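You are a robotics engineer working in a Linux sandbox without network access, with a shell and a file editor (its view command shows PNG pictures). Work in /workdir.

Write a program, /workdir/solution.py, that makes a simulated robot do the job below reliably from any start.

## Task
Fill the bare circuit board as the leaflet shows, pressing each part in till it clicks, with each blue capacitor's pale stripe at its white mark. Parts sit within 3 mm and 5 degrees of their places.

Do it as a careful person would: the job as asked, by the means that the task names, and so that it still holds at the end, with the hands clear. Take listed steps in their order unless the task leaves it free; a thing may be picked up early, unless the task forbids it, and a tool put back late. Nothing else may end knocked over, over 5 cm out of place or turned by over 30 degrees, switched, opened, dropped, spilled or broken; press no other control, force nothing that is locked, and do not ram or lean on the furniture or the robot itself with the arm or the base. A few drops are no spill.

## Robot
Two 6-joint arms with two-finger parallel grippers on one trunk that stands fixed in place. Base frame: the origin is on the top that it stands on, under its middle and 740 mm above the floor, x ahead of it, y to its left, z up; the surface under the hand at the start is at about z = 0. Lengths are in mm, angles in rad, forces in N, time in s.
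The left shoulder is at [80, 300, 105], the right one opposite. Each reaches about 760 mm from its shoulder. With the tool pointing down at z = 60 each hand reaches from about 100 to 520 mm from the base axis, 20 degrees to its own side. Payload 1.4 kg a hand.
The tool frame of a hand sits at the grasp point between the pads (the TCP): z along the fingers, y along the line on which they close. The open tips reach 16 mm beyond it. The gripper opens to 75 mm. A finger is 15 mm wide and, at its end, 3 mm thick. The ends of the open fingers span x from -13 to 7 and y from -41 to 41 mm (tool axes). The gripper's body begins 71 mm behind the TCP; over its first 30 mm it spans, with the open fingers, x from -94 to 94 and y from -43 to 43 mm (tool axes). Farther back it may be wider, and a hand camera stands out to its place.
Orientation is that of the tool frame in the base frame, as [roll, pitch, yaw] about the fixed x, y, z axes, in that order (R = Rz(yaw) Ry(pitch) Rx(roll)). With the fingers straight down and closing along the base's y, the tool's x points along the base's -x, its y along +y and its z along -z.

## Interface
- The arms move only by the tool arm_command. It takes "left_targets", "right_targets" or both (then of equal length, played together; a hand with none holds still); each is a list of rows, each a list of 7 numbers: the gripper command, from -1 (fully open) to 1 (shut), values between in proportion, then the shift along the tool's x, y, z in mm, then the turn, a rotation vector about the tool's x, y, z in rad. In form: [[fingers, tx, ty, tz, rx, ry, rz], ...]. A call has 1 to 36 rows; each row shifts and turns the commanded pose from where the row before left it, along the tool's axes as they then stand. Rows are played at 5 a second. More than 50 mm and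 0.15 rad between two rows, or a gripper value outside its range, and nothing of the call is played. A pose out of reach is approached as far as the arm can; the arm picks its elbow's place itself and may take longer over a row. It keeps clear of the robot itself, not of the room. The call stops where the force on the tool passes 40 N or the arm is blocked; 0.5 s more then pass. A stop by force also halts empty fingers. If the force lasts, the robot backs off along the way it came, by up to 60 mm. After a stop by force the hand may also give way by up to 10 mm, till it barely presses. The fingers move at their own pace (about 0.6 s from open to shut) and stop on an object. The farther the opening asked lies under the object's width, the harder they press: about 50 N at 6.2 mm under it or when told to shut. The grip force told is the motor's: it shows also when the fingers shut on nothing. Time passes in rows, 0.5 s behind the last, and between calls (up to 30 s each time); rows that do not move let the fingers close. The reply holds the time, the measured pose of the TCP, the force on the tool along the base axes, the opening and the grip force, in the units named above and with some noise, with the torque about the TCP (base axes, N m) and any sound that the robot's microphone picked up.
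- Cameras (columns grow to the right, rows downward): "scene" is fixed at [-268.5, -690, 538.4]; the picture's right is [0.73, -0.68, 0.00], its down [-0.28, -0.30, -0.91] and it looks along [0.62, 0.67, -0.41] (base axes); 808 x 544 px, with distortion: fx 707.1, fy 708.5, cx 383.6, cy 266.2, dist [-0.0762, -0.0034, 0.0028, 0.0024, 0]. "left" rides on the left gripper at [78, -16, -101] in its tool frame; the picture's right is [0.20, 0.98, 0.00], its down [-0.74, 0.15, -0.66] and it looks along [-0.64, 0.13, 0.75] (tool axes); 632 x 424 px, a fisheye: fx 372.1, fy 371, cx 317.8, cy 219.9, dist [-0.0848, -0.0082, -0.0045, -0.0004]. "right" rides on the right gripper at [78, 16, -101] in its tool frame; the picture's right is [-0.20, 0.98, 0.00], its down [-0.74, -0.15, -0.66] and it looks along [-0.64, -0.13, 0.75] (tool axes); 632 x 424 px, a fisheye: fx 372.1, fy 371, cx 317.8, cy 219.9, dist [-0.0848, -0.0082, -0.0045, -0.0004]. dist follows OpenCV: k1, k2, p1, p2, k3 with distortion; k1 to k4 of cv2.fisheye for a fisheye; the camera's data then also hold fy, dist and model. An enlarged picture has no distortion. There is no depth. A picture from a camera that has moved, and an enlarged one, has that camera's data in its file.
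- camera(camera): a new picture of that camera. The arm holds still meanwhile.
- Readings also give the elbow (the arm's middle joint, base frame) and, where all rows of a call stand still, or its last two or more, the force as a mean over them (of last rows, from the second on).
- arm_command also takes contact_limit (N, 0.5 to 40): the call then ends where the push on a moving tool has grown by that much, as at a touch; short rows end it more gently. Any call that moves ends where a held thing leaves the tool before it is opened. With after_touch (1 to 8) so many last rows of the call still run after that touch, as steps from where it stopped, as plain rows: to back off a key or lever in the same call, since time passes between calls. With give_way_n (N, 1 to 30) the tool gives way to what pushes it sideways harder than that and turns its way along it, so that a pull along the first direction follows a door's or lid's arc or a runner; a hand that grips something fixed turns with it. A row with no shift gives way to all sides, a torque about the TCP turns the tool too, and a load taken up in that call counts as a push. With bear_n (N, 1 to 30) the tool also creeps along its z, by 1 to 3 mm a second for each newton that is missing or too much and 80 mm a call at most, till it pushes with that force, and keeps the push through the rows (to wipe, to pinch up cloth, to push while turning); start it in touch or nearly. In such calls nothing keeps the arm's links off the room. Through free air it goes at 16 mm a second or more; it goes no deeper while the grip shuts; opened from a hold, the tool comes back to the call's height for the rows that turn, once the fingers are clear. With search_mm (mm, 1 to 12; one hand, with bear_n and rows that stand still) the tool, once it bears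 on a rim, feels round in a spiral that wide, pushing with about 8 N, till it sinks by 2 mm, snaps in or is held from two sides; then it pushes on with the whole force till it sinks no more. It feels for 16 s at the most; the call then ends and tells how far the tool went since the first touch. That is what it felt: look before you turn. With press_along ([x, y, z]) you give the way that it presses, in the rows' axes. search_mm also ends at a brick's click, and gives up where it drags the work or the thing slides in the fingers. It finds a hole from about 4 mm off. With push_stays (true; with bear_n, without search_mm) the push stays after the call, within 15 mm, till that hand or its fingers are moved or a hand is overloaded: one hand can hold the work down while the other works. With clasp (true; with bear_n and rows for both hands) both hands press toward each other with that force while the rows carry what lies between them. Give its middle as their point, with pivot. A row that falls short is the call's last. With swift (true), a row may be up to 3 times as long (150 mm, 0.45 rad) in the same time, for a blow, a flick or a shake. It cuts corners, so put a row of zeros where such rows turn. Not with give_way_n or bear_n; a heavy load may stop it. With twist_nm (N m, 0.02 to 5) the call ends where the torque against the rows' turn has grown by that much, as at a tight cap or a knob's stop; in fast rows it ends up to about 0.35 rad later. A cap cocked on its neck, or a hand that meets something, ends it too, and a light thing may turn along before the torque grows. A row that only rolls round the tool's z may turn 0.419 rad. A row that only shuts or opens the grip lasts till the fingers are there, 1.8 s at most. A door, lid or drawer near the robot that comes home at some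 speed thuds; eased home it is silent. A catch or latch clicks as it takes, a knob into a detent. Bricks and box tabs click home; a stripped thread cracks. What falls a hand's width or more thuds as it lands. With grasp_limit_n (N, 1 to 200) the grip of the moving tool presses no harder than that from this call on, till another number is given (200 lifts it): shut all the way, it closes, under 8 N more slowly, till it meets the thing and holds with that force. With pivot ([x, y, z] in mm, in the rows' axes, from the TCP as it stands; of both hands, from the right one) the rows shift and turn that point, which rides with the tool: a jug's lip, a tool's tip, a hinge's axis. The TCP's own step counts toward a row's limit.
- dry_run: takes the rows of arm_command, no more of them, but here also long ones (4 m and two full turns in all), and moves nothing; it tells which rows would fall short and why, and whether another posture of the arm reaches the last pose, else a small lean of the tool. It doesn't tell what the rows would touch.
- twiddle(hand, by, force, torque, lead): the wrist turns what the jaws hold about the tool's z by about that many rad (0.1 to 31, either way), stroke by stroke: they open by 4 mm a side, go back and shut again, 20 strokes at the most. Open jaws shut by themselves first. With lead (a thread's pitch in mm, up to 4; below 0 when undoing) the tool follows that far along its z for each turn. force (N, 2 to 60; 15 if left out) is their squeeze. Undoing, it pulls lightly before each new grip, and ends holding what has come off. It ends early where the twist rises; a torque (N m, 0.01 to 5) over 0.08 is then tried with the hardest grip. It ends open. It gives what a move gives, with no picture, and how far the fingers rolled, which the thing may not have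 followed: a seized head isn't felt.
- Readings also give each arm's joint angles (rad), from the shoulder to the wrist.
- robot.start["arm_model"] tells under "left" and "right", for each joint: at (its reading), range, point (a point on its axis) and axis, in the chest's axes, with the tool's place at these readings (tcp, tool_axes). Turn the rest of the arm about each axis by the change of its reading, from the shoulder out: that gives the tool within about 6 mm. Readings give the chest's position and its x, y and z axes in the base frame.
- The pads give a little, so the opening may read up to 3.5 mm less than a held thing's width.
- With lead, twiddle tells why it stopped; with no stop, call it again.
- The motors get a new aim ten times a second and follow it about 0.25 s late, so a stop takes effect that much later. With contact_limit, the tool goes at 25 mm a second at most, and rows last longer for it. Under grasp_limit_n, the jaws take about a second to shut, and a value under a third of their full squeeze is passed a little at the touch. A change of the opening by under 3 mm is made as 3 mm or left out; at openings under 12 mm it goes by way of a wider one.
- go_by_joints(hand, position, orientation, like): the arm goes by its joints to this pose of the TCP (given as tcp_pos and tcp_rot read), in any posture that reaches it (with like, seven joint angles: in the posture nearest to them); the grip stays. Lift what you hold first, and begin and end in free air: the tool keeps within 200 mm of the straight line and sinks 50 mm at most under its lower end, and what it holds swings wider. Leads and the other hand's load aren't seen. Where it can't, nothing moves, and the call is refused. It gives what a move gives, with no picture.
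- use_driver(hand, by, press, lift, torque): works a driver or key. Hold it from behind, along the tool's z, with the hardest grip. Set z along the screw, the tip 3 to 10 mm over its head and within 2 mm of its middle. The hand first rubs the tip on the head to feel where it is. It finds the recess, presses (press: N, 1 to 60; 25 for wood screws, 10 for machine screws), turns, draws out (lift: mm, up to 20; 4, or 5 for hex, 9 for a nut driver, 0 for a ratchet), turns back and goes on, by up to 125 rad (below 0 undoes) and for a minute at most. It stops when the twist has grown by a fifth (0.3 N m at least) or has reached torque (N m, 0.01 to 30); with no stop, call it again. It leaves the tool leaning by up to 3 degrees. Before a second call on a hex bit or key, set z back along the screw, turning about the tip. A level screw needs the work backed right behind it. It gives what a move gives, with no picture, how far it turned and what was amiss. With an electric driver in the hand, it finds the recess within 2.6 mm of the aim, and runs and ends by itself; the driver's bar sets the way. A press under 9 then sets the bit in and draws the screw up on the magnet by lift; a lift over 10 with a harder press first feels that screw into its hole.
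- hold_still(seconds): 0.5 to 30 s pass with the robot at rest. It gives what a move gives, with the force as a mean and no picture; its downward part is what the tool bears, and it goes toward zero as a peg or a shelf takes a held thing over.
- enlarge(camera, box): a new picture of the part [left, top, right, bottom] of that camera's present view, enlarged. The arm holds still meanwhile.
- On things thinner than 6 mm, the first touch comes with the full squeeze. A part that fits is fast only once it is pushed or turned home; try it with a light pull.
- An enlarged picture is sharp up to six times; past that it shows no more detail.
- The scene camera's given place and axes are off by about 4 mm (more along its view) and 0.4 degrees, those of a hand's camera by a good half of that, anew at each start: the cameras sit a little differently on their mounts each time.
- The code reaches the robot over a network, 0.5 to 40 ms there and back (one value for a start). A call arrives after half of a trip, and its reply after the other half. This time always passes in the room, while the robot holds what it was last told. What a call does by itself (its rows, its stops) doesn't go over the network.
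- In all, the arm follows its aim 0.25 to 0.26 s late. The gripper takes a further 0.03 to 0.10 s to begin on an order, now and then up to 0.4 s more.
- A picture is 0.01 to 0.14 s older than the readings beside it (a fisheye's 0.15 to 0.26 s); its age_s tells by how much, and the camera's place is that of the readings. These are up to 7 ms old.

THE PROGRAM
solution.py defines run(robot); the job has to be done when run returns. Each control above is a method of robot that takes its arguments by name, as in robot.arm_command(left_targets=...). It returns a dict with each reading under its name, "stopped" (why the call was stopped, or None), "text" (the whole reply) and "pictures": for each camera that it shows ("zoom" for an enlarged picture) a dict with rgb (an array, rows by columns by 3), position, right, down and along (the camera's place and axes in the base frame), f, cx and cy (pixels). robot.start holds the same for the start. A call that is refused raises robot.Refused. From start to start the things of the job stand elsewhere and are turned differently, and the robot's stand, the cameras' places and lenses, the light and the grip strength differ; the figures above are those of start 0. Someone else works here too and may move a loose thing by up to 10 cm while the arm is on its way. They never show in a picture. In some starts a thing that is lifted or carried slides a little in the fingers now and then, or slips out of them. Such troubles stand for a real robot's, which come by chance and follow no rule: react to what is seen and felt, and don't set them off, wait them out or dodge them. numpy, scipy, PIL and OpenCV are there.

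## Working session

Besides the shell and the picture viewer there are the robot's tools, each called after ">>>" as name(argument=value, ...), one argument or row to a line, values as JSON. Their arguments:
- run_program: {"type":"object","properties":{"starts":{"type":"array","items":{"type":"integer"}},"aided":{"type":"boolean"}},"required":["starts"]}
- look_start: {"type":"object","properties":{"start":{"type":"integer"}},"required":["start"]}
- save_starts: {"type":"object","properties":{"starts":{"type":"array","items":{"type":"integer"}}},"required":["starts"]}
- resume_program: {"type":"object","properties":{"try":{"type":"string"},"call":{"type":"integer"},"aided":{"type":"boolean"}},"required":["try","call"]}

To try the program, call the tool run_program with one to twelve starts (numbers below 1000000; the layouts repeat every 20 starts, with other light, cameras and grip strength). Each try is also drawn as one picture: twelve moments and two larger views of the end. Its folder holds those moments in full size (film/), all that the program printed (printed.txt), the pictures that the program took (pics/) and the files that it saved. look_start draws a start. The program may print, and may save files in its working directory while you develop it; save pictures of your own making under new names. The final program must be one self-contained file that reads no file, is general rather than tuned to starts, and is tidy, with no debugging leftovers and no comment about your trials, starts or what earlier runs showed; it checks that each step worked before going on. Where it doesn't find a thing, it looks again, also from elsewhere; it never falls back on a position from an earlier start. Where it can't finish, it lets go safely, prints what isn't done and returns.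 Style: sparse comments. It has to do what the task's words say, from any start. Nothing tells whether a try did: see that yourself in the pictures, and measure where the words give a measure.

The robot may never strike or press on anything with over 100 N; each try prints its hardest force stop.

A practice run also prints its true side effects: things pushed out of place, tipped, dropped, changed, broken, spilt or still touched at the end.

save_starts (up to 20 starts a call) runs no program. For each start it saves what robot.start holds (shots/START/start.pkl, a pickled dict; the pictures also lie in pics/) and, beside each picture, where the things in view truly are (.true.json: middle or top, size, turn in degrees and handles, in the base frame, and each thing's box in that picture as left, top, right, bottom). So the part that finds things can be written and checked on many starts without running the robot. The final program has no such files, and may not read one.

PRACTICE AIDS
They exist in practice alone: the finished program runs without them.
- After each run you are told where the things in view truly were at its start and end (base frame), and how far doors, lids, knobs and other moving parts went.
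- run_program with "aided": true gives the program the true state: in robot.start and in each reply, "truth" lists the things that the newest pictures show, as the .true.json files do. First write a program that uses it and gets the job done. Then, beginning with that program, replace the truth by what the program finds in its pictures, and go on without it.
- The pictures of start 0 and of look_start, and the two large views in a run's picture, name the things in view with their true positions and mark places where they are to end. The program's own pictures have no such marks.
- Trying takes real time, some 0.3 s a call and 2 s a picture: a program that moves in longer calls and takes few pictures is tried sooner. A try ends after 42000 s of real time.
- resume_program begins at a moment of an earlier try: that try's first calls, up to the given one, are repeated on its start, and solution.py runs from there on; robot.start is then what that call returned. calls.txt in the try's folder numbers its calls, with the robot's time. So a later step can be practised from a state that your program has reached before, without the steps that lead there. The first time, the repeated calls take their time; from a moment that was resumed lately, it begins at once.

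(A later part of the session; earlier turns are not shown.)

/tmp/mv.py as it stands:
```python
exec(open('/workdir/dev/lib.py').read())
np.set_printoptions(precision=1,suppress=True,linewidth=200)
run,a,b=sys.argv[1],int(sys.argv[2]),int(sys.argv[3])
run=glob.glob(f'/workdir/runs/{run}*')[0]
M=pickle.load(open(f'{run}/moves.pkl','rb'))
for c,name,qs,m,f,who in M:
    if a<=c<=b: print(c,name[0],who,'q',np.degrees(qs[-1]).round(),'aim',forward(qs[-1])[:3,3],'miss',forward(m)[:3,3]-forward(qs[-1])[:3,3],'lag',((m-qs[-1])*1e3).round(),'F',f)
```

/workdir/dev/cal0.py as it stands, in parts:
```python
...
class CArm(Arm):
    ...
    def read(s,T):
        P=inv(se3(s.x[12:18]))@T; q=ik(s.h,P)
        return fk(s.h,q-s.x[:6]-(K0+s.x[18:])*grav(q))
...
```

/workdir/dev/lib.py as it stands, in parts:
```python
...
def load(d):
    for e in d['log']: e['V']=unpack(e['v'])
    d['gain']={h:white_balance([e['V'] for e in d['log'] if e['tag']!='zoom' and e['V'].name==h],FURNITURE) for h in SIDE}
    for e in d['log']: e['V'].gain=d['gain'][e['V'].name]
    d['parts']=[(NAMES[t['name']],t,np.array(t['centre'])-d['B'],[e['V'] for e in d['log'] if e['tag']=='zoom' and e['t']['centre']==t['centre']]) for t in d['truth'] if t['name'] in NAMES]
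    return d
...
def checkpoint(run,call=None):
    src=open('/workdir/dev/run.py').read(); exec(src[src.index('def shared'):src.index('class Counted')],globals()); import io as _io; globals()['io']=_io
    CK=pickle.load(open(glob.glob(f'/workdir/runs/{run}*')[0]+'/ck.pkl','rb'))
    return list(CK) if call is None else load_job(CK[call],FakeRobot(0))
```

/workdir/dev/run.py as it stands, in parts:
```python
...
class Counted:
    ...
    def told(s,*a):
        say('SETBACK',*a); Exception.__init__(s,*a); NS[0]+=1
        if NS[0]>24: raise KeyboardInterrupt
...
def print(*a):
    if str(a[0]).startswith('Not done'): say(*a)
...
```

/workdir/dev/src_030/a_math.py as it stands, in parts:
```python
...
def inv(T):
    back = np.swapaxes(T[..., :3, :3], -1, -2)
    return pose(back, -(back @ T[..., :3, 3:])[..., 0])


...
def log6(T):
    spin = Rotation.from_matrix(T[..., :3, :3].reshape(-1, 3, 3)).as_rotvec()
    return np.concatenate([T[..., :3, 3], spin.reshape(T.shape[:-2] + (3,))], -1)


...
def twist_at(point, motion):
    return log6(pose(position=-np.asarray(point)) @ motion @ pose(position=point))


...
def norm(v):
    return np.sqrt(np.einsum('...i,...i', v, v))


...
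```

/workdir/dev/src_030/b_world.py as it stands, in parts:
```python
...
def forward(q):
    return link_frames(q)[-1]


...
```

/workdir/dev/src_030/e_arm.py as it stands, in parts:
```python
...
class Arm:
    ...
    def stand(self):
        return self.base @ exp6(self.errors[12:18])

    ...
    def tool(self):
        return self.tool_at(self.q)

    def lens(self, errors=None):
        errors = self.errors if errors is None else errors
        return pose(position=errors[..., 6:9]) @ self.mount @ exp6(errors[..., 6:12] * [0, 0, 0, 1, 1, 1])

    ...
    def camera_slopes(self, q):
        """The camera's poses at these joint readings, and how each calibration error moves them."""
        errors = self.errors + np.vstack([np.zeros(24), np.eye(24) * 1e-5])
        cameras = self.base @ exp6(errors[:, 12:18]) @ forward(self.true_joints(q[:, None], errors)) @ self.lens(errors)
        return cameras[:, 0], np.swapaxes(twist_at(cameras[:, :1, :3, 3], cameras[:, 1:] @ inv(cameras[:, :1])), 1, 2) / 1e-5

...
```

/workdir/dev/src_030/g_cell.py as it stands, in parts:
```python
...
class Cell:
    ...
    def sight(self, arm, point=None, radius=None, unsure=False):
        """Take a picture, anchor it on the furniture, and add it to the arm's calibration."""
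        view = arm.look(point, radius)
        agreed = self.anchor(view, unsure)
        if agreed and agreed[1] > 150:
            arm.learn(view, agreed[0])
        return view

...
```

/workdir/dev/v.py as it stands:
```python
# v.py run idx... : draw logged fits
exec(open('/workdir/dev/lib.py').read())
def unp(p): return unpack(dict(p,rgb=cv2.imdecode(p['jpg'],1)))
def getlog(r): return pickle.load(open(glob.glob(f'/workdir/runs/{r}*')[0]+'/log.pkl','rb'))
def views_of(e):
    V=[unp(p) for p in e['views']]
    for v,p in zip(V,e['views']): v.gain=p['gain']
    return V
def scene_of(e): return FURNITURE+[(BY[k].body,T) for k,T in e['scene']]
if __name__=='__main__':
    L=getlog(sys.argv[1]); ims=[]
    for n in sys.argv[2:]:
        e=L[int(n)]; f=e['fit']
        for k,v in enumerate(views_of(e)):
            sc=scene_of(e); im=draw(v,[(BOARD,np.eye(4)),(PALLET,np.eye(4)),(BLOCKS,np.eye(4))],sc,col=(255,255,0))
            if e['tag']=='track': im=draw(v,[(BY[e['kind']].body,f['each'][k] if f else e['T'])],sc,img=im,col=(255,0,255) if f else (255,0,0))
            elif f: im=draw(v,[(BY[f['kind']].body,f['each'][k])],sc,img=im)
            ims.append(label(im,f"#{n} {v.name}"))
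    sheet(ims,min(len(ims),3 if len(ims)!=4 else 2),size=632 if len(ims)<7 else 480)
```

```bash
cd /workdir
cat src/c_vision.py
```

```text
# ---------------------------------------------------------------- pictures

def sample(image, pixels):
    flat = pixels.reshape(-1, pixels.shape[-2], 2).astype(np.float32)
    values = cv2.remap(image, flat, None, cv2.INTER_LINEAR, borderMode=cv2.BORDER_REPLICATE)
    return values.reshape(pixels.shape[:-1] + image.shape[2:])


def blur(image, sigma):
    return cv2.GaussianBlur(image, (0, 0), sigma)


class View:
    """A picture with its camera's pose, how sure that pose is, and what of the robot stood in it."""

    def __init__(self, picture, T=np.eye(4), riding=(), standing=()):
        self.rgb, self.T, self.riding, self.standing = picture['rgb'], T, list(riding), list(standing)
        self.focus = np.array([picture['f'], picture.get('fy', picture['f'])])
        self.size = np.array(self.rgb.shape[1::-1])
        self.bend = picture['dist'] if picture.get('model') == 'fisheye' else None
        self.middle = np.array([picture['cx'], picture['cy']]) - (.5 if self.bend is None else .85)
        self.sureness = np.diag(1 / np.repeat([.8, .003], 3) ** 2)
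        self.name, self.gain, self.cache = None, np.ones(3), {}

    @property
    def eye(self):
        return self.T[:3, 3]

    @property
    def robot(self):
        return [(body, self.T @ T) for body, T in self.riding] + self.standing

    def bent(self, angle):
        return angle * np.polyval([*self.bend[::-1], 1], angle * angle)

    def project_local(self, points):
        flat, depth = points[..., :2], points[..., 2]
        if self.bend is None:
            return flat / np.maximum(depth, 1)[..., None] * self.focus + self.middle
        off = norm(flat) + 1e-9
        return flat * (self.bent(np.minimum(np.arctan2(off, depth), 1.35)) / off)[..., None] * self.focus + self.middle

    def project(self, points):
        return self.project_local((points - self.eye) @ self.T[:3, :3])

    def rays(self, pixels):
        flat = (pixels - self.middle) / self.focus
        if self.bend is not None:
            angles, off = np.linspace(0, 1.35, 200), norm(flat) + 1e-9
            flat = flat * (np.tan(np.interp(off, self.bent(angles), angles)) / off)[..., None]
        return unit(np.concatenate([flat, np.ones(flat.shape[:-1] + (1,))], -1)) @ self.T[:3, :3].T

    def holds(self, pixels, border=3):
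        inside = ((pixels > border) & (pixels < self.size - 1 - border)).all(-1)
        return inside if self.bend is None else inside & (norm(pixels - self.middle) < .52 * self.size[0] - border)

    def scale(self, point):
        """Pixels to the millimetre at a point."""
        ray = unit(point - self.eye)
        across = unit(np.cross(ray, self.T[:3, 0]))
        return norm(self.project(point + np.array([across, np.cross(ray, across)])) - self.project(point)).mean()

    def blurred(self, sigma):
        level = max(int(round(2 * np.log2(sigma))), -1)
        if level not in self.cache:
            self.cache[level] = blur(np.float32(self.rgb), 2 ** (level / 2))
        return self.cache[level]


def shown_edges(view, body, T, scene, thin=1):
    """The body's edge samples that the view shows, in world terms."""
    edges = body.edges[::thin]
    towards = unit(apply(inv(T), view.eye) - edges[:, :3])
    a, b = np.einsum('ij,ij->i', towards, edges[:, 6:9]), np.einsum('ij,ij->i', towards, edges[:, 9:12])
    lengths = edges[:, 12] * norm(np.cross(towards, edges[:, 3:6]))
    lengths = lengths * np.where(a * b < 0, 1, edges[:, 13] * np.clip(4 * np.minimum(a, b) - .2, 0, 1))
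    keep = lengths > .2 * edges[:, 12]
    points = apply(T, edges[:, :3])
    keep[keep] = view.holds(view.project(points[keep]), 5)
    points, along = points[keep], edges[keep, 3:6] @ T[:3, :3].T
    across = unit(np.cross(along, points - view.eye))
    seen = in_sight([(body, T)] + scene, view.eye, points)
    for side in (-1, 1):
        seen[seen] = in_sight(view.robot, view.eye, points[seen] + side * across[seen], 1.5)
    return points[seen], along[seen], across[seen], lengths[keep][seen], edges[keep, 14][seen]


def match_edges(view, points, along, across, lengths, bright, reach):
    """How far across each edge sample the picture's own edge lies, and how clear it is (0 to 1)."""
    centre = view.project(points)
    side, run = view.project(points + across) - centre, view.project(points + along) - centre
    step = np.maximum(reach / 8, .5 / norm(side))
    taps = np.arange(-11, 12)
    spread = unit(run) * (lengths * norm(side))[:, None]
    pixels = (centre[:, None, None] + (side * step[:, None])[:, None, None] * taps[:, None]
              + spread[:, None, None] * np.array([-.33, 0, .33])[:, None, None])
    profile = sample(view.blurred(.8 * np.median(step * norm(side))), pixels).mean(1)
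    change = profile[:, 4:] + profile[:, 3:-1] - profile[:, 1:-3] - profile[:, :-4]
    strength = np.where(bright[:, None] == 0, norm(change), np.maximum(change.sum(-1) * np.sign(bright)[:, None], 0) / 1.7)
    inner = strength[:, 1:-1]
    contrast = inner / (profile[:, 3:-3].mean(-1) + 40)
    clear = contrast ** 2 / (contrast ** 2 + .1 ** 2) * ((inner > strength[:, :-2]) & (inner >= strength[:, 2:]))
    offsets = taps[3:-3] * step[:, None]
    best = (clear * contrast ** .25 * np.exp(-(offsets / np.maximum(reach, 4 * step)[:, None]) ** 2)).argmax(1)
    rows = np.arange(len(best))
    before, at, after = (strength[rows, best + k] for k in range(3))
    finer = np.clip((before - after) / np.minimum(2 * (before - 2 * at + after), -1e-6), -.5, .5)
    smear = np.sign(bright) * np.hypot(bright, np.hypot(1 / norm(side), 1.2 * step)) - bright
    return offsets[rows, best] + finer * step + smear, clear[rows, best], 1 / norm(side)


def edge_pull(view, edges, centre, reach):
    """Normal equations for the motion about centre that lays the edges on the picture's, and their support."""
    points, _, across, lengths, _ = edges
    if len(points) < 3:
        return np.zeros((6, 6)), np.zeros(6), 0.
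    offsets, clear, pixel = match_edges(view, *edges, reach)
    spread = np.hypot(.1, .45 * pixel)
    fit = clear / (1 + (offsets / np.maximum(reach / 2.5, 1.5 * spread)) ** 2) ** 2
    rows = np.concatenate([across, np.cross(points - centre, across)], 1)
    weighted = rows.T * (fit * lengths / 6 / spread ** 2)
    return weighted @ rows, weighted @ offsets, fit @ lengths / lengths.sum()


def moved_edges(edges, motion):
    points, along, across, *rest = edges
    return apply(motion, points), along @ motion[:3, :3].T, across @ motion[:3, :3].T, *rest


def best_shift(view, edges):
    """The shift of the camera, of up to a centimetre and a half, that brings the most edges onto some contrast."""
    points, _, across, lengths, _ = (column[::len(column) // 500 + 1] for column in edges)
    tone = np.log(view.blurred(.7 * view.scale(points.mean(0))) + 40)
    shifts = grid(*[np.arange(-15, 15.1, 1.5)] * 2, np.arange(-9, 10, 4.5)) @ view.T[:3, :3].T
    contrast = norm(np.subtract(*[sample(tone, view.project(points + side * across - shifts[:, None])) for side in (1, -1)]))
    return shifts[np.argmax(contrast ** 2 / (contrast ** 2 + .15 ** 2) @ lengths)]


def anchor(view, scene, reaches, least=.3, landmarks=(), search=False):
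    """Correct the camera's pose by the edges of the board and the nests; returns how much edge agreed."""
    parts = [shown_edges(view, body, T, scene) for body, T in [(body, np.eye(4)) for body in (BOARD, PALLET, BLOCKS)] + list(landmarks)]
    edges = [np.concatenate(column) for column in zip(*parts)]
    start, total = view.T, np.zeros(6)
    sureness = np.diag(np.repeat([3, .012], 3) ** -2.) if search else view.sureness
    if search:
        if edges[3].sum() < 600:
            return None
        view.T = pose(position=best_shift(view, edges)) @ view.T
    for reach in reaches:
        H, pull, support = edge_pull(view, edges, view.eye, reach)
        step = np.linalg.solve(H + sureness, -pull - sureness @ total)
        view.T, total = about(view.eye, step) @ view.T, total + step
    if support < least:
        view.T = start
        return None
    view.sureness = sureness + H
    return H, support * edges[3].sum(), support


def find_board(view, margin, turns):
    """Search the picture for the board's print; returns the match's strength and the camera pose it implies."""
    def detail(image):
        return blur(image, 1.2) - blur(image, 5)

    print_ = np.zeros((130 * 8, 190 * 8), np.uint8)
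    for loop, bright in silkscreen():
        cv2.fillPoly(print_, [np.int32((loop[:, 1::-1] + (95, 65)) * 8)], int(bright > 0))
    print_ = detail(cv2.resize(np.float32(print_), (190, 130), interpolation=cv2.INTER_AREA))
    xs, ys = np.arange(-65 - margin, 65 + margin) + .5, np.arange(-95 - margin, 95 + margin) + .5
    plane = sample(np.float32(view.rgb), view.project(grid(xs, ys, [BOARD_TOP]).reshape(len(xs), len(ys), 3)))
    green = blur(np.float32(blur(plane[..., 1] - 1.15 * plane[..., 0], 3) > 0), 2)
    plane = np.clip(detail(plane[..., 0]), -12, 20) * green + RANDOM.normal(0, .7, green.shape).astype(np.float32)
    found = []
    for angle, scale in grid(turns, (.88, .94, 1, 1.06, 1.12)):
        turned = cv2.warpAffine(print_, cv2.getRotationMatrix2D((94.5, 64.5), angle, scale), (190, 130))
        _, strength, _, place = cv2.minMaxLoc(cv2.matchTemplate(plane, turned, cv2.TM_CCORR_NORMED))
        found.append((strength, angle, scale, place))
    strength, angle, scale, (column, row) = max(found)
    motion = shift(row - margin, column - margin) @ turn(Z, np.radians(angle))
    camera = inv(motion) @ view.T
    camera[:3, 3] = (camera[:3, 3] - BOARD_TOP * UP) / scale + BOARD_TOP * UP
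    return strength, camera


def locate_board(view, margin):
    """Set the view's pose from a rough one by the board; returns the information in it, or None."""
    guess = view.T
    for margin, turns in [(margin, range(-30, 31, 3))] * (margin > 50) + [(40, range(-8, 9, 2))] * (margin > 10):
        view.T = find_board(view, margin, turns)[1]
    for reaches in ((8, 6, 6, 5, 4, 3), (4, 3, 3, 2, 2, 1.2, .8, .6)):
        view.sureness = np.diag(np.repeat([15, .05], 3) ** -2.)
        agreed = anchor(view, FURNITURE, reaches, 0)
    if agreed[2] > .38 and agreed[1] > 1000:
        return agreed[0]
    view.T, view.sureness = guess, np.diag(np.repeat([15, .05], 3) ** -2.)
    return None


def pixel_grid(view, step):
    return grid(*[np.arange(step / 2 - .5, size - step / 2, step) for size in view.size])


def white_balance(views, scene):
    """The gains that give the pallet its usual colour in these pictures."""
    colours = []
    for view in views:
        pixels = pixel_grid(view, 8)
        pixels = pixels[view.holds(pixels)]
        bare = cast(scene + view.robot, view.eye, view.rays(pixels))[1] == PAINTS.index('pallet')
        colours += list(sample(view.rgb, pixels[None])[0][bare] + 1.)
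    colours = np.array(colours)
    tint = np.median((colours / colours[:, 1:2])[colours.max(1) <= max(250, np.percentile(colours.max(1), 20))], 0)
    return np.array([154, 150, 130]) / tint / np.median(colours[:, 1])
```

```bash
cd /workdir && cat > dev/rises.py <<'EOF'
import re,sys,glob,numpy as np
rows=[]
for f in sorted(glob.glob('/workdir/runs/0[23][0-9]_*/trace.txt')):
    if int(f.split('/')[3][:3])<26: continue
    L=open(f).read().split('\n'); last=None; kind=None
    for l in L:
        m=re.match(r'(\d+) plan (.*?) [\d.]+ ',l)
        if m: kind=m[2]
        if re.match(r'\d+\s+(peck|probe) ',l):
            V=[np.array(x.split(),float) for x in re.findall(r'\[([^\]]*)\]',l.split(' T(')[0])][:-1]
            cur=(l.split()[1],max(np.hypot(*v[:2]) for v in V),np.mean([v[2] for v in V]),int(l.split()[0]))
            if last and cur[0]=='peck' and not pressed: rows.append((f.split('/')[3],kind,last,cur))
            last=cur; pressed=False
        elif 'press ' in l and last and last[0]=='peck': pressed=True
        elif 'insert' in l: last=None
near=[r for r in rows if r[2][2]<6.5]
print(len(rows),'rises',len(near),'from the board')
for lo,hi in ((0,.8),(.8,1.2),(1.2,1.6),(1.6,2.2),(2.2,3),(3,20)): 
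    s=[r for r in near if lo<=r[2][1]<hi and not '030_start100' in r[0]]; print(lo,hi,len(s),[(r[1][:4],r[2][0][:2]) for r in s][:12])
EOF
python dev/rises.py
```

```text
438 rises 193 from the board
0 0.8 19 [('chok', 'pr'), ('chok', 'pr'), ('chok', 'pr'), ('chok', 'pr'), ('chok', 'pr'), ('capa', 'pr'), ('capa', 'pr'), ('capa', 'pr'), ('capa', 'pr'), ('capa', 'pr'), ('capa', 'pe'), ('capa', 'pr')]
0.8 1.2 33 [('film', 'pe'), ('chok', 'pe'), ('chok', 'pe'), ('chok', 'pe'), ('capa', 'pe'), ('capa', 'pe'), ('capa', 'pe'), ('fuse', 'pe'), ('fuse', 'pe'), ('fuse', 'pe'), ('film', 'pe'), ('rect', 'pr')]
1.2 1.6 27 [('capa', 'pe'), ('capa', 'pe'), ('capa', 'pe'), ('fuse', 'pe'), ('whit', 'pe'), ('rela', 'pr'), ('rela', 'pr'), ('rela', 'pr'), ('whit', 'pe'), ('whit', 'pe'), ('rect', 'pe'), ('capa', 'pe')]
1.6 2.2 34 [('film', 'pe'), ('resi', 'pe'), ('chok', 'pe'), ('chok', 'pr'), ('chok', 'pe'), ('capa', 'pe'), ('capa', 'pe'), ('red ', 'pr'), ('whit', 'pe'), ('whit', 'pe'), ('rela', 'pr'), ('rela', 'pr')]
2.2 3 27 [('chok', 'pr'), ('chok', 'pe'), ('chok', 'pr'), ('capa', 'pe'), ('capa', 'pe'), ('whit', 'pr'), ('rect', 'pe'), ('film', 'pe'), ('rect', 'pe'), ('chok', 'pe'), ('chok', 'pe'), ('capa', 'pe')]
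3 20 30 [('film', 'pe'), ('chok', 'pe'), ('capa', 'pe'), ('capa', 'pe'), ('capa', 'pe'), ('capa', 'pe'), ('capa', 'pe'), ('capa', 'pe'), ('red ', 'pe'), ('whit', 'pe'), ('rect', 'pe'), ('capa', 'pe')]
```

```bash
cd /workdir && cat dev/resid.py; python /tmp/mv.py 030_start102 216 219;python /tmp/mv.py 030_start102 515 519; python /tmp/mv.py 030_start102 529 531; python dev/resid.py 030_start102 | tail -40; python dev/v.py 030_start102 20 73 75; grep -n "def forward" -B22 -A50 src/a_math.py | sed -n 1,110p
```

```text
exec(open('/workdir/dev/v.py').read().split("if __name__")[0])
np.set_printoptions(precision=1,suppress=True,linewidth=200)
for r in sys.argv[1:]:
  for d in sorted(glob.glob(f'/workdir/runs/{r}*')):
    run=d.split('/')[-1]; j=checkpoint(run,checkpoint(run)[-1])
    for a in j.arms:
        q,seen,W=map(np.array,zip(*a.sightings))
        cams,sl=a.camera_slopes(q); tool=seen@inv(a.lens()); miss=twist_at(tool[:,:3,3],seen@inv(cams))
        n=norm(miss[:,:3]); o=np.argsort(-n)[:3]
        print(run,a.name[0],np.degrees(a.errors[:6]),'med %.1f'%np.median(n),'q3 %.0f..%.0f'%(*np.degrees([q[:,2].min(),q[:,2].max()]),),*[f'| {n[k]:.1f}@{np.degrees(q[k,1:4]).round()}' for k in o])
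216 r follow q [37. 17. 92. 66.  1. 56.] aim [295.2 182.8 -13.9] miss [-0.2 -1.  -3.7] lag [-1.  7.  6. -4. -2.  0.] F [ 0.6  0.2 -0.2]
217 r follow q [-11.  49.  48.  63.   3.  12.] aim [504.  -99.  -32.8] miss [ 0.1 -0.2  1.2] lag [-1. -5.  5. -4.  0. -5.] F [-3.8  1.2 -1.9]
219 l set_opening q [ 7. -3. 83. 57.  0.  0.] aim [365.3  44.  157.5] miss [-1.4 -0.9  0.6] lag [-1. -6.  4.  0. -2.  5.] F [-0.8 -1.3  0.3]
515 r follow q [ 35.  39.  61.  75.   1. -32.] aim [332.3 261.8 -17.8] miss [1.3 0.  0.7] lag [ -2.   4. -10.   4.   1.   1.] F [-0.6  0.1 -0.4]
516 r follow q [ 41.  52.  42.  57. -19. -40.] aim [441.4 350.3 -27. ] miss [ 1.6 -0.9  2. ] lag [ -4.   3. -13.   7.   4.  -0.] F [-1.2 -0.8  0. ]
518 l set_opening q [ 7. -3. 83. 57.  0.  0.] aim [365.3  44.  157.5] miss [-0.4 -1.2 -3.3] lag [-1. -4. 16. -8. -7. -2.] F [-0.9  0.1 -1.1]
519 r set_opening q [ 41.  52.  42.  57. -19. -40.] aim [441.4 350.3 -27. ] miss [ 1.6 -0.9  2.1] lag [ -4.   3. -13.   7.   4.  -0.] F [-1.4 -0.4 -1. ]
530 r follow q [ 42.  53.  41.  58. -20. -41.] aim [440.7 351.3 -27.4] miss [ 1.4 -1.   2.6] lag [-6. -3. -4.  1. 10.  4.] F [-0.5 -0.7 -0.2]
030_start102 l [ 0.   0.2 -0.2  3.3  0.3  1.1] med 0.6 q3 41..163 | 2.9@[53. 41. 60.] | 1.5@[  0. 142. -27.] | 1.5@[25. 74. 55.]
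030_start102 r [ 0.   0.5  0.1  5.8 -0.5 -2.9] med 0.6 q3 47..150 | 5.3@[41. 47. 77.] | 4.9@[39. 60. 76.] | 4.0@[37. 59. 65.]
```

View /workdir/a.png

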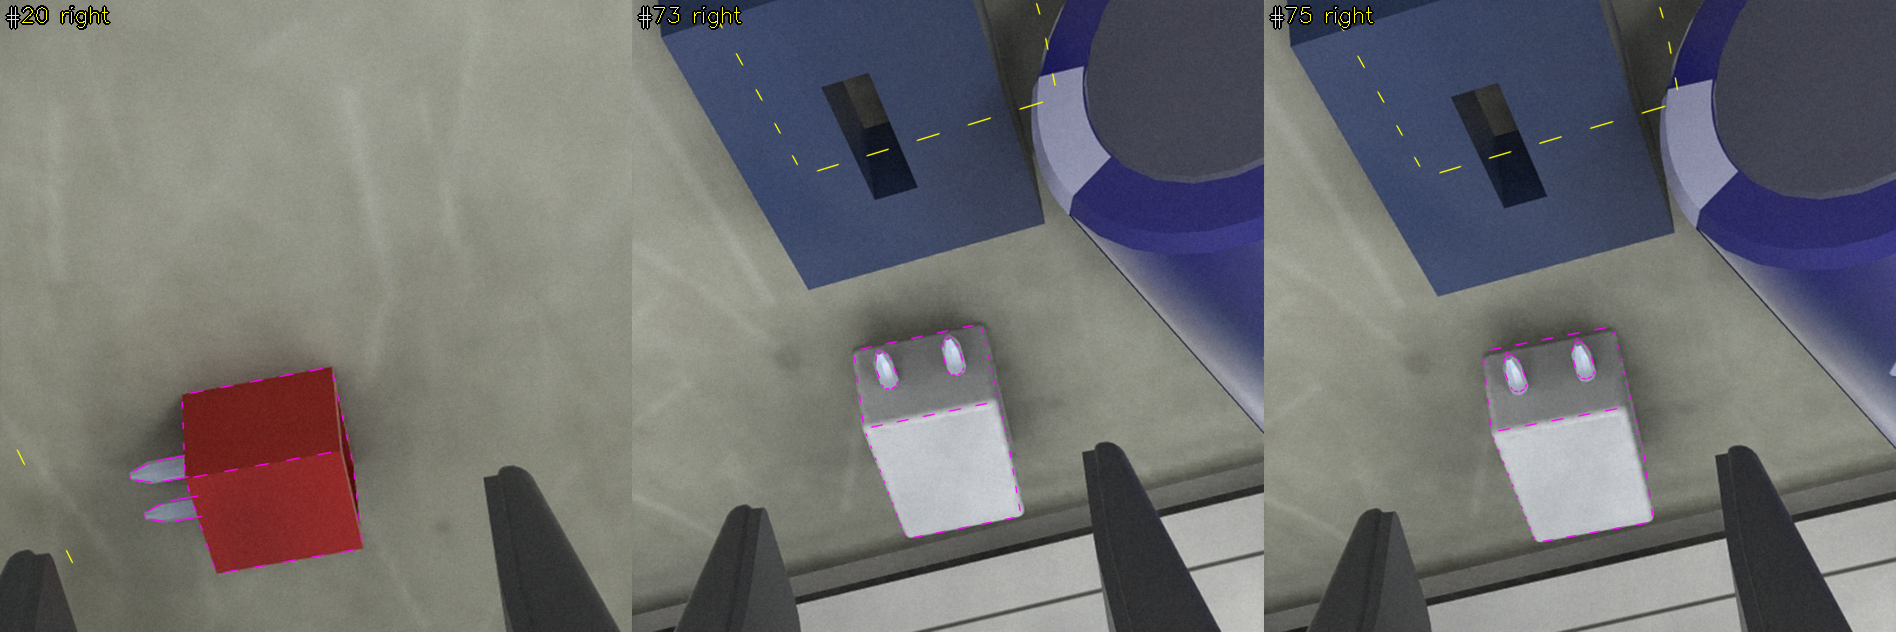

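```bash
cd /workdir && sed -n 75,150p src/a_math.py; python dev/resid.py 029 030
```

```text
def unit(v):
    v = np.asarray(v, float)
    return v / (norm(v)[..., None] + 1e-12)


def angle_between(A, B):
    return np.arccos(np.clip(((A[..., :3, :3] * B[..., :3, :3]).sum((-1, -2)) - 1) / 2, -1, 1))


def grid(*axes):
    return np.stack(np.meshgrid(*axes, indexing='ij'), -1).reshape(-1, len(axes))


# ---------------------------------------------------------------- shapes

class Solid:
    """A convex piece of one colour; outlined is how much its edges count in a picture."""

    def __init__(self, corners, paint, outlined=1.):
        corners = np.asarray(corners, float)
        hull = ConvexHull(corners)
        first = (np.abs(hull.equations[:, None] - hull.equations).max(2) < 1e-4).argmax(1)
        self.planes = hull.equations[np.unique(first)].astype(np.float32)
        self.corners, self.paint, self.outlined = corners[hull.vertices], paint, outlined
        self.low, self.high = corners.min(0), corners.max(0)
        self.centre = (self.low + self.high) / 2
        self.radius = norm(self.corners - self.centre).max()
        self.triangles = [(corners[t], e[:3]) for t, e in zip(hull.simplices, hull.equations)]
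        self.edges = [(*corners[np.delete(hull.simplices[i], k)], hull.equations[i, :3], hull.equations[j, :3])
                      for i, row in enumerate(hull.neighbors) for k, j in enumerate(row) if first[i] < first[j]]

    def distance(self, points):
        return (self.planes[:, :3] @ points.T + self.planes[:, 3:]).max(0)


def box(xs, ys, zs, paint, outlined=1.):
    return Solid(grid(*[(-s / 2, s / 2) if np.isscalar(s) else s for s in (xs, ys, zs)]), paint, outlined)


def circle(radius, z=0, x=0, y=0, sides=32):
    a = np.arange(sides) * 2 * np.pi / sides
    return np.stack([x + radius * np.cos(a), y + radius * np.sin(a), z + 0 * a], 1)


def rectangle(length, width, z=0, x=0, y=0):
    return np.array([(x + i * length / 2, y + j * width / 2, z) for i, j in ((1, 1), (-1, 1), (-1, -1), (1, -1))])


def lathe(profile, paint, T=np.eye(4), sides=32, outlined=1.):
    return Solid(apply(T, np.concatenate([circle(r, z, sides=sides) for r, z in profile])), paint, outlined)


def outline(loop, normal=UP, bright=0):
    """Printed edges round an anticlockwise loop; bright is above 0 where the inside is the lighter."""
    return [(a, b, np.array(normal, float), bright) for a, b in zip(loop, np.roll(loop, -1, 0))]


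class Body:
    """Solids and printed edges, sampled for matching with pictures and for collision checks."""

    def __init__(self, solids, marks=(), step=2.5, repaint=None):
        self.solids = solids
        self.corners = np.concatenate([s.corners for s in solids])
        self.centre = (self.corners.min(0) + self.corners.max(0)) / 2
        self.radius = norm(self.corners - self.centre).max()
        self.marks, self.step, self.repaint = marks, step, repaint
        self._edges = self._skin = None

    def buried(self, points, depth):
        return np.min([s.distance(points) for s in self.solids], 0) < -depth

    @property
    def edges(self):
        """Rows of point, direction, the two faces' normals, length, sharpness and polarity."""
029_start29 l [ 0.   0.3  0.2  5.1  1.  -3.6] med 0.8 q3 46..169 | 4.5@[47. 46. 82.] | 4.2@[-64. 169.   4.] | 2.8@[43. 57. 75.]
029_start29 r [ 0.   0.4  0.9 -1.4 -1.7 -1. ] med 0.6 q3 28..162 | 1.6@[19. 84. 83.] | 1.6@[-12. 143.  -2.] | 1.3@[ -3. 130.   9.]
029_start46 l [ 0.  -0.2 -0.6  0.8 -2.9  0.2] med 0.4 q3 63..167 | 1.0@[16. 99. 65.] | 1.0@[-26. 139.  53.] | 1.0@[ 13. 101.  67.]
029_start46 r [-0.  -0.1  0.1  0.1 -0.1  0.8] med 0.5 q3 50..168 | 1.9@[ 12. 100.  42.] | 1.4@[-28. 153.  -7.] | 1.2@[10. 94. 79.]
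029_start47 l [-0.   0.2 -0.2  1.1  1.2 -1.4] med 0.6 q3 36..166 | 1.6@[36. 63. 54.] | 1.5@[35. 99. 82.] | 1.2@[  4. 112.  53.]
029_start47 r [ 0.   0.4  0.   3.7  0.8 -0.9] med 0.6 q3 32..159 | 1.6@[34. 69. 74.] | 1.4@[-59. 159.  22.] | 1.3@[22. 95. 69.]
030_start100 l [ 0.  -0.2  0.3 -2.1 -0.8 -2.5] med 0.4 q3 61..160 | 1.7@[ -2. 103.  47.] | 1.1@[-16. 128.  26.] | 1.1@[-29. 154. -10.]
030_start100 r [ 0.   0.8  0.2  4.6 -0.7 -1.5] med 0.6 q3 57..161 | 1.9@[12. 90. 83.] | 1.7@[28. 71. 72.] | 1.5@[21. 78. 62.]
030_start101 l [-0.   0.   0.7  3.   1.1 -0.7] med 0.6 q3 46..168 | 1.6@[ 13. 105.  72.] | 1.5@[ 21. 114.  77.] | 1.3@[-13. 148. -19.]
030_start101 r [ 0.   0.3  0.4 -0.4 -1.4  1.7] med 0.5 q3 46..145 | 1.0@[ -5. 113.  32.] | 1.0@[ -1. 116.  37.] | 0.8@[28. 78. 50.]
030_start102 l [ 0.   0.2 -0.2  3.3  0.3  1.1] med 0.6 q3 41..163 | 2.9@[53. 41. 60.] | 1.5@[  0. 142. -27.] | 1.5@[25. 74. 55.]
030_start102 r [ 0.   0.5  0.1  5.8 -0.5 -2.9] med 0.6 q3 47..150 | 5.3@[41. 47. 77.] | 4.9@[39. 60. 76.] | 4.0@[37. 59. 65.]
030_start103 l [ 0.   0.1 -0.  -1.1 -2.4  1.6] med 0.5 q3 39..167 | 1.8@[  3. 113.  56.] | 1.5@[-22. 120.  78.] | 1.3@[-47. 167.  -9.]
030_start103 r [-0.   0.7 -0.1 -0.   2.4 -1.8] med 0.5 q3 47..168 | 1.3@[18. 87. 70.] | 1.3@[27. 82. 35.] | 1.3@[ 20. 110.  40.]
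```

```bash
cd /workdir && grep -n "def link_frames" -B14 -A55 src/*.py | cut -d- -f3- | head -100; cat dev/recal.py | head -60
```

```text
GROUND = FURNITURE[:2]


# ---------------------------------------------------------------- the robot's build

SIDE = {'left': 1, 'right': -1}
LOW = np.array([-2.58, -1.535, .035, -1.535, -1.535, -2.059])
HIGH = np.array([2.58, 2.059, 3.054, 1.535, 1.535, 2.059])
WRIST_TO_TCP = np.array([44, 0, 166.3])
FLIP = turn(Y, np.pi)
TIP = 16.
FINGER_SECTIONS = [(TIP, -7.5, 3), (-14, -32, 6.5), (-36, -50, 13.5), (-56, -99, 22), (-71, -99, 22)]


src/b_world.py:134:def link_frames(q):
    """Shoulder, upper arm, forearm, wrist and tool frames, from the arm's foot."""
    q = np.moveaxis(q, -1, 0)
    shoulder = turn(Z, q[0]) @ shift(20)
    upper = shoulder @ turn(Y, q[1])
    fore = upper @ shift(z=264) @ turn(Y, q[2] - np.pi / 2)
    wrist = fore @ shift(245, 0, 60) @ turn(Y, q[3] - np.pi / 2)
    tool = wrist @ shift(z=-74) @ turn(X, q[4]) @ turn(Z, q[5]) @ FLIP @ shift(*WRIST_TO_TCP)
    return shoulder, upper, fore, wrist, tool


def forward(q):
    return link_frames(q)[-1]


def backward(T):
    """Joint angles for tool poses given from the arm's foot; nan where out of reach."""
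    x, y, z = np.moveaxis(apply(T, -WRIST_TO_TCP), -1, 0)
    swing = np.arctan2(y, x)
    M = turn(Z, -swing) @ T @ FLIP
    pitch = np.arctan2(M[..., 0, 2], M[..., 2, 2])
    r, z = np.hypot(x, y) - 20 + 74 * np.sin(pitch), z + 74 * np.cos(pitch)
    span = np.hypot(r, z)
    cosine = (264 ** 2 + span ** 2 - 245 ** 2 - 60 ** 2) / (2 * 264 * span)
    lift = np.arctan2(r, z) - np.arccos(np.where(np.abs(cosine) < 1, cosine, np.nan))
    fore = np.arctan2(264 * np.cos(lift) - z, r - 264 * np.sin(lift)) + np.arctan2(60, 245)
    return np.stack([swing, lift, fore - lift + np.pi / 2, pitch - fore + np.pi / 2,
                     np.arcsin(np.clip(-M[..., 1, 2], -1, 1)), np.arctan2(M[..., 1, 0], M[..., 1, 1])], -1)


def jacobian(q, point=np.zeros(3)):
    """Motion of a point of the tool, and the tool's turn, for each joint."""
    T = forward(q)
    return twist_at(apply(T, point), forward(q + 1e-5 * np.eye(6)) @ inv(T)).T / 1e-5


def slack(q):
    return np.nan_to_num(np.minimum(q - LOW, HIGH - q).min(-1), nan=-9)


def finger_section(z):
    zs, backs, thicknesses = np.array(FINGER_SECTIONS)[::-1].T
    return np.interp(z, zs, backs), np.interp(z, zs, thicknesses)


def finger_points():
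    points = []
    for z, step in ((16, 2.5), (14, 20), (12, 6), (10, 20), (7.5, 6), (5, 30), (2, 7), (-2, 30), (-7, 8), (-14, 9), (-24, 12), (-36, 16),
                    (-46, 20), (-56, 25)):
        back, thickness = finger_section(z)
        points += [(x, y, z) for x in np.linspace(back, 6.5, int((6.5 - back) / step) + 2) for y in (0, thickness)]
    return np.array(points)


FINGER = Body([Solid([(x, y, z) for z, back, thickness in pair for x in (back, 6.5) for y in (0, thickness)], 'robot')
               for pair in zip(FINGER_SECTIONS, FINGER_SECTIONS[1:])])
exec(open('/workdir/dev/lib.py').read())
cv2.setNumThreads(1)
run,h=sys.argv[1],sys.argv[2]; c,d=restore(run+'/found.pkl',int(run.split('start')[1])%20); a=c.arms[h=='right']; V=[]
for f in sorted(glob.glob(f'{run}/pics/*_{h}.json'))[1:]:
    J=json.load(open(f)); J['rgb']=cv2.imread(f[:-4]+'png')[...,::-1].copy(); q=backward(inv(a.foot)@told_pose(J)@inv(a.mount))
    v=View(J,np.eye(4),a.hand_bodies(inv(a.lens()),0)[:2]+[(RAILS,inv(a.lens()))]); v.q=q; V.append(v)
for it in range(2):
    S=[]
    for v in V:
        v.T=a.tool_at(v.q)@a.lens(); v.sureness=np.diag(np.repeat([5,.02],3)**-2.); v.r=anchor(v,c.things(),(8,6,5,4,3,3,2,2,1.2,.8,.6))
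        if v.r: S.append((v.q,v.T,v.r[0]@np.linalg.inv(np.eye(6)+UNMODELLED@v.r[0])))
    a.sightings=S[:-1]; a.q=S[-1][0]; last=[v for v in V if v.r][-1]; a.learn(last,last.r[0]); a.sightings.pop(); a.learn(last,last.r[0])
print(a.errors[:6],a.errors[6:18],a.errors[18:]*1e3)
for v in V:
    K=a.tool_at(v.q)@a.lens(); P=apply(K,[0,-70,200]); m=twist_at(P,v.T@inv(K))
    print(v.q,v.r and round(v.r[1]),m[:3],m[3:]*1e3)
pickle.dump((a.sightings,a.errors),open('/tmp/s.pkl','wb'))
```

```bash
cd /workdir && cat > dev/offs.py <<'EOF'
exec(open('/workdir/dev/v.py').read().split("if __name__")[0])
np.set_printoptions(precision=1,suppress=True,linewidth=200)
D={}
for d in sorted(glob.glob('/workdir/runs/029*')+glob.glob('/workdir/runs/030*')):
    run=d.split('/')[-1]; cks=checkpoint(run); j=checkpoint(run,cks[-1] if run!='030_start100' else 520)
    s=int(run.split('start')[1])%20
    B=[t for t in json.load(open(f'/workdir/shots/{s}/pics/000_scene.true.json')) if t['name']=='bare board'] if 0 else None
    for a in j.arms:
        q,seen,W=map(np.array,zip(*a.sightings))
        D[run+a.name[0]]=dict(q=q,seen=seen,W=W,errors=a.errors,base=a.base,foot=a.foot,mount=a.mount,stand=a.stand,lens=a.lens())
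        print(run,a.name[0],len(q),np.degrees(a.errors[:6]),a.errors[6:9],a.errors[9:12]*57.3,'stand',(a.stand@inv(a.foot))[:3,3],log6(a.stand)[3:]*57.3,a.errors[18:]*1e3)
pickle.dump(D,open('/workdir/dev/sight.pkl','wb'))
EOF
python dev/offs.py; ls shots/2 shots/2/pics
```

```text
029_start29 l 42 [ 0.   0.3  0.2  5.1  1.  -3.6] [ 0.2  1.7 -1. ] [-0.1 -0.2 -0.1] stand [-380.2  -35.8   -4.2] [-0.3 -0.8  0.1] [-0.  -0.2  0.4 -0.9 -1.9 -0. ]
029_start29 r 50 [ 0.   0.4  0.9 -1.4 -1.7 -1. ] [-2.4 -0.1  1.8] [-0.4 -0.  -0. ] stand [-405.   -28.6   -0.1] [ 0.1 -1.4  0.4] [ 0.   0.1  0.4 -0.1  3.3  0. ]
029_start46 l 44 [ 0.  -0.2 -0.6  0.8 -2.9  0.2] [-0.4 -1.2 -0.2] [ 0.2 -0.1 -0. ] stand [-348.6  -26.7   -3.4] [ 0.2 -0.2  0.7] [ 0.  -0.1  0.7 -0.9  1.2  0. ]
029_start46 r 53 [-0.  -0.1  0.1  0.1 -0.1  0.8] [ 2.2 -1.4 -0.7] [-0.1 -0.2 -0.1] stand [-351.6  -29.7   -1.4] [ 0.  -0.6  0.1] [-0.  -0.1  0.8 -1.3  1.8 -0. ]
029_start47 l 72 [-0.   0.2 -0.2  1.1  1.2 -1.4] [-1.2  1.3  0.5] [ 0.2 -0.1 -0.1] stand [-399.   17.   -2.] [-0.1 -0.7 -0.2] [-0.  -0.   0.9 -0.2  0.4 -0. ]
029_start47 r 77 [ 0.   0.4  0.   3.7  0.8 -0.9] [-1.7  0.9  0.2] [-0.   0.1  0.1] stand [-384.5   18.4   -3.9] [-0.  -1.1 -0.1] [-0.  -0.   1.3 -0.8  1.4 -0. ]
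030_start100 l 38 [ 0.  -0.3  0.3 -2.1 -0.8 -2.5] [ 0.7  1.  -3.7] [ 0.2 -0.2 -0.2] stand [-359.    68.4   -0. ] [ 0.1 -0.4  0.2] [-0.  -0.1  0.6 -1.8 -0.1 -0. ]
030_start100 r 34 [ 0.   0.8  0.3  4.5 -0.7 -1.5] [-3.7 -0.6  1.9] [0.1 0.1 0.1] stand [-334.1   66.9   -4.6] [ 0.2 -1.5  0.5] [-0.  -0.1  0.1  1.2  1.6 -0. ]
030_start101 l 47 [-0.   0.   0.7  3.   1.1 -0.7] [ 2.7  1.4 -1.8] [ 0.2 -0.1 -0.2] stand [-339.1   68.8   -4.7] [-0.  -0.9 -0.4] [-0.  -0.2 -0.  -0.5  0.1 -0. ]
030_start101 r 43 [ 0.   0.3  0.4 -0.4 -1.4  1.7] [ 0.1  0.6 -2. ] [-0.2 -0.1 -0.2] stand [-353.3   72.5   -1.4] [ 0.  -1.   0.3] [ 0.  -0.2  0.6 -0.4  3.1  0. ]
030_start102 l 44 [ 0.   0.2 -0.2  3.3  0.3  1.1] [ 2.4 -1.4 -4.1] [ 0.1 -0.2 -0.2] stand [-389.4  118.6   -4.3] [-0.  -0.6  0.1] [ 0.  -0.2  0.4 -0.6  2.   0. ]
030_start102 r 68 [ 0.   0.5  0.1  5.8 -0.5 -2.9] [-5.  -1.   4.6] [ 0.  -0.1  0. ] stand [-377.4  118.9   -8.1] [-0.1 -1.2  0.1] [-0.  -0.2  0.8 -0.3  1.3 -0. ]
030_start103 l 55 [ 0.   0.1 -0.  -1.1 -2.4  1.6] [-1.1  1.  -2. ] [ 0.1 -0.1 -0.1] stand [-401.9   23.    -1.1] [ 0.2 -0.7  0.7] [ 0.  -0.1  1.  -1.6 -0.4  0. ]
030_start103 r 56 [-0.   0.7 -0.1 -0.   2.4 -1.8] [-0.   0.9  1.7] [-0.  -0.2 -0.1] stand [-398.1   16.2   -3.8] [-0.3 -1.3 -0.6] [ 0.  -0.   0.8 -0.5  1.1  0. ]
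shots/2:
pics
start.pkl

shots/2/pics:
000_left.json
000_left.png
000_left.true.json
000_right.json
000_right.png
000_right.true.json
000_scene.json
000_scene.png
000_scene.true.json
```

```bash
cd /workdir && cat > dev/offs2.py <<'EOF'
exec(open('/workdir/dev/v.py').read().split("if __name__")[0])
np.set_printoptions(precision=1,suppress=True,linewidth=200)
run='030_start102'; j=checkpoint(run,checkpoint(run)[-1]); a=j.arms[1]; B=np.array([403,-120,0.])
q,seen,W=map(np.array,zip(*a.sightings))
cams,sl=a.camera_slopes(q); tool=seen@inv(a.lens()); miss=twist_at(tool[:,:3,3],seen@inv(cams)); told=a.foot@forward(q)
for k in np.argsort(q[:,2]):
    if norm(miss[k,:3])>1.2 or k%4==0 or q[k,2]<1.3: print(k,np.degrees(q[k]).round(),'told',told[k,:3,3].round(),'true-told',tool[k,:3,3]+B-told[k,:3,3],'res',miss[k,:3],miss[k,3:]*57.3,'w',np.sqrt(np.diag(np.linalg.pinv(W[k])))[:3])
EOF
python dev/offs2.py
```

```text
29 [ 49.  43.  47.  64. -21. -85.] told [436. 103. 136.] true-told [  9.3 -17.5 -18.3] res [ 0.4 -0.3 -0.8] [-0.1  0.1 -0. ] w [0.8 0.9 0.9]
46 [41. 41. 47. 77.  2. 77.] told [453. -11. 135.] true-told [ -2.1 -17.3 -11.6] res [-5.   1.1 -1.1] [0.  0.2 0.2] w [0.4 0.4 0.4]
51 [ 46.  44.  48.  67. -12. 109.] told [492.  41. 143.] true-told [  5.3 -18.8 -16.9] res [-1.7 -0.2 -0.6] [0.1 0.  0.1] w [0.4 0.4 0.4]
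59 [ 48.  45.  50.  63. -13.  83.] told [480.  43. 119.] true-told [  6.5 -19.6 -14.7] res [-0.2 -0.5  0.1] [ 0.  -0.1 -0. ] w [0.4 0.4 0.4]
56 [ 57.  38.  56.  70. -33. 110.] told [439.  48. 170.] true-told [ 11.8 -18.4 -12.6] res [ 0.2 -0.4 -0.2] [-0.1  0.   0.1] w [0.4 0.4 0.4]
49 [ 28.  37.  59.  65.  14. -79.] told [459.   2. 139.] true-told [  1.2  -9.8 -13.1] res [-3.9  0.8 -0.2] [0.  0.2 0.3] w [0.4 0.4 0.4]
62 [23. 39. 60. 76.  1. -4.] told [ 442. -132.   88.] true-told [-4.5 -8.1 -3.1] res [-4.7  1.1 -1. ] [-0.   0.1  0.2] w [0.4 0.4 0.4]
21 [ -41.   38.   62.   80.   30. -106.] told [ 477. -502.  131.] true-told [ 9.2 10.5 -6.3] res [ 0.1 -0.   0.3] [-0.1  0.  -0.1] w [0.6 0.5 0.6]
43 [ 27.  34.  62.  45.  16. -47.] told [505.   9. 167.] true-told [  3.4  -8.6 -17.9] res [-1.6  0.1  0. ] [0.  0.1 0.1] w [0.7 0.6 0.5]
57 [ 54.  41.  62.  63. -31. 107.] told [455.  34. 122.] true-told [ 10.5 -18.8 -11.3] res [-0.3 -0.2  0.2] [-0.1  0.   0.2] w [0.4 0.4 0.4]
15 [ -4.  31.  62.  72. -27. 101.] told [ 515. -443.  185.] true-told [-0.   1.9 -8.6] res [-0.7  1.   0.4] [-0.   0.1  0.1] w [1.1 1.4 0.9]
7 [34. 18. 63. 82. -9. 60.] told [ 411. -138.  227.] true-told [  1.2 -13.2  -8.7] res [0.4 0.6 0.3] [ 0.1 -0.1  0. ] w [0.5 0.4 0.4]
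53 [  28.   30.   63.   51.    3. -103.] told [519.   2. 192.] true-told [  6.8 -10.  -19.9] res [ 0.  -0.   0.5] [ 0.  -0.1  0.1] w [0.5 0.4 0.4]
67 [50. 42. 63. 83. -9. 42.] told [350. -42.  71.] true-told [  7.9 -18.4   1.5] res [0.1 0.1 0.5] [ 0.1 -0.1  0.1] w [0.4 0.4 0.4]
58 [ 29.  32.  64.  52.   3. -99.] told [512.   5. 167.] true-told [  5.8 -10.5 -19.2] res [-0.4  0.1 -0.1] [-0.  -0.1  0.1] w [0.4 0.4 0.4]
30 [ 37.  36.  66.  45.   0. -93.] told [480.  77. 128.] true-told [  7.8 -13.9 -21.7] res [-0.1 -0.4 -1.3] [-0.1  0.1 -0. ] w [1.5 1.5 0.8]
22 [ -6.  32.  67.  63.  -1. -93.] told [ 549. -308.  122.] true-told [ -0.5   1.1 -11.5] res [-1.8 -0.  -0.7] [-0.   0.1 -0.2] w [0.6 0.9 0.8]
41 [ 35.  37.  67.  69.   1. -32.] told [392. -37.  72.] true-told [  3.6 -14.7  -4.8] res [ 0.1 -0.6 -0.1] [-0.1  0.1  0. ] w [0.4 0.4 0.4]
63 [35. 33. 69. 73.  1. 88.] told [441. -80.  94.] true-told [  2.  -17.3  -7. ] res [ 0.1 -0.2 -0.7] [0.2 0.1 0. ] w [0.4 0.4 0.4]
52 [  19.   27.   70.   51.   18. -101.] told [513. -43. 190.] true-told [  7.1  -7.4 -18.1] res [ 0.3 -0.3 -0.1] [ 0.1 -0.   0.1] w [0.5 0.4 0.4]
66 [ 30.  36.  70.  81.   9. -27.] told [346. -80.  79.] true-told [  4.9 -11.    1. ] res [ 0.  -0.  -0.2] [-0.  -0.   0.1] w [0.4 0.4 0.4]
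33 [-14.  18.  72.  72.   9. 100.] told [ 473. -421.  187.] true-told [ -3.2   4.2 -12.7] res [-0.1 -0.5 -0.6] [-0.  -0.1 -0.2] w [0.4 0.4 0.4]
48 [ 46.  23.  73.  58. -11.  91.] told [441.  -6. 177.] true-told [  6.4 -18.  -16.8] res [ 0.2  0.2 -0.5] [0.1 0.1 0.1] w [0.4 0.4 0.4]
5 [  42.   21.   73.   79.  -28. -112.] told [392. -59. 159.] true-told [  6.6 -15.8  -8.6] res [-0.4  0.3  0.2] [-0.1  0.1  0.1] w [0.4 0.4 0.4]
36 [  0.  22.  83.  38. -21.  73.] told [ 551. -398.  167.] true-told [  1.8   0.  -16.4] res [ 0.2 -0.2  0.2] [-0.  -0.  -0.1] w [0.6 0.6 0.6]
4 [ -8.  22.  85.  78.  49. -36.] told [ 398. -206.  176.] true-told [9.5 2.5 0.7] res [0.8 0.4 0. ] [ 0. -0. -0.] w [0.4 0.4 0.4]
54 [ 71.  29.  86.  71. -56. 106.] told [342.  19. 156.] true-told [ 18.1 -15.1  -4.1] res [ 0.  -1.1  0.6] [-0.1 -0.1 -0. ] w [0.4 0.4 0.4]
16 [ -9.  17.  94.  47.  36. -73.] told [ 480. -231.  149.] true-told [ 6.8  1.9 -9.2] res [ 0.1 -0.   0.4] [ 0.  -0.  -0.1] w [0.4 0.4 0.4]
44 [  29.   10.   96.   33.   12. -111.] told [444.  -2. 197.] true-told [  9.9  -9.4 -22.5] res [0.4 0.  0.2] [0.1 0.  0. ] w [0.5 0.5 0.4]
32 [37. 16. 96. 61.  2. 56.] told [ 355. -118.   78.] true-told [  1.9 -16.9  -3.7] res [-0.1  0.1  0.6] [0. 0. 0.] w [0.4 0.4 0.4]
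20 [ 19.   8.  97.  45.   8. -76.] told [ 430. -102.  152.] true-told [  3.1  -8.1 -15. ] res [-0.6 -0.4  0. ] [-0.   0.  -0.1] w [0.4 0.4 0.4]
28 [  30.   19.  102.    8.   13. -108.] told [479.  35. 143.] true-told [ 12.2  -8.5 -25.1] res [0.2 0.2 0. ] [ 0.1 -0.1  0. ] w [1.5 1.4 0.5]
12 [ -8.   4. 106.  61.  31. -79.] told [ 387. -221.  148.] true-told [ 5.4  1.1 -6.7] res [ 0.2 -0.2  0. ] [-0.   0.  -0.1] w [0.4 0.4 0.4]
60 [  17.    5.  109.   61.    1. -104.] told [ 357. -162.   86.] true-told [ 2.3 -8.8 -7.2] res [-0.   0.2  0.4] [0.  0.1 0.1] w [0.4 0.4 0.4]
24 [ 15.  -3. 112.  56.  23.  -5.] told [ 307. -162.  118.] true-told [ 1.3 -5.8 -7.1] res [ 1.2  0.3 -1.4] [-0.1 -0.   0. ] w [1.  1.6 0.9]
40 [ 70.  -4. 125.  41. -49.  17.] told [ 276. -106.  117.] true-told [ 16.1 -18.3  -7.5] res [ 0.4 -0.2 -0.1] [-0.1 -0.  -0. ] w [0.4 0.4 0.4]
0 [  8. -35. 126.  64.  25. -93.] told [ 246. -164.  194.] true-told [  6.1  -4.4 -14.4] res [ 0.8 -0.3  0.1] [ 0.  -0.  -0.1] w [0.4 0.4 0.4]
8 [-21.  -6. 128.  40.  63. -51.] told [ 345. -232.  168.] true-told [13.   4.5 -4.8] res [0.2 0.7 0.1] [-0.1  0.  -0.1] w [0.4 0.4 0.4]
64 [ 59.   1. 135. -20. -49.  44.] told [374. -61. 138.] true-told [ 17.3 -10.8 -20.1] res [ 0.8 -0.6  0.4] [ 0.1  0.  -0. ] w [0.4 0.4 0.4]
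```

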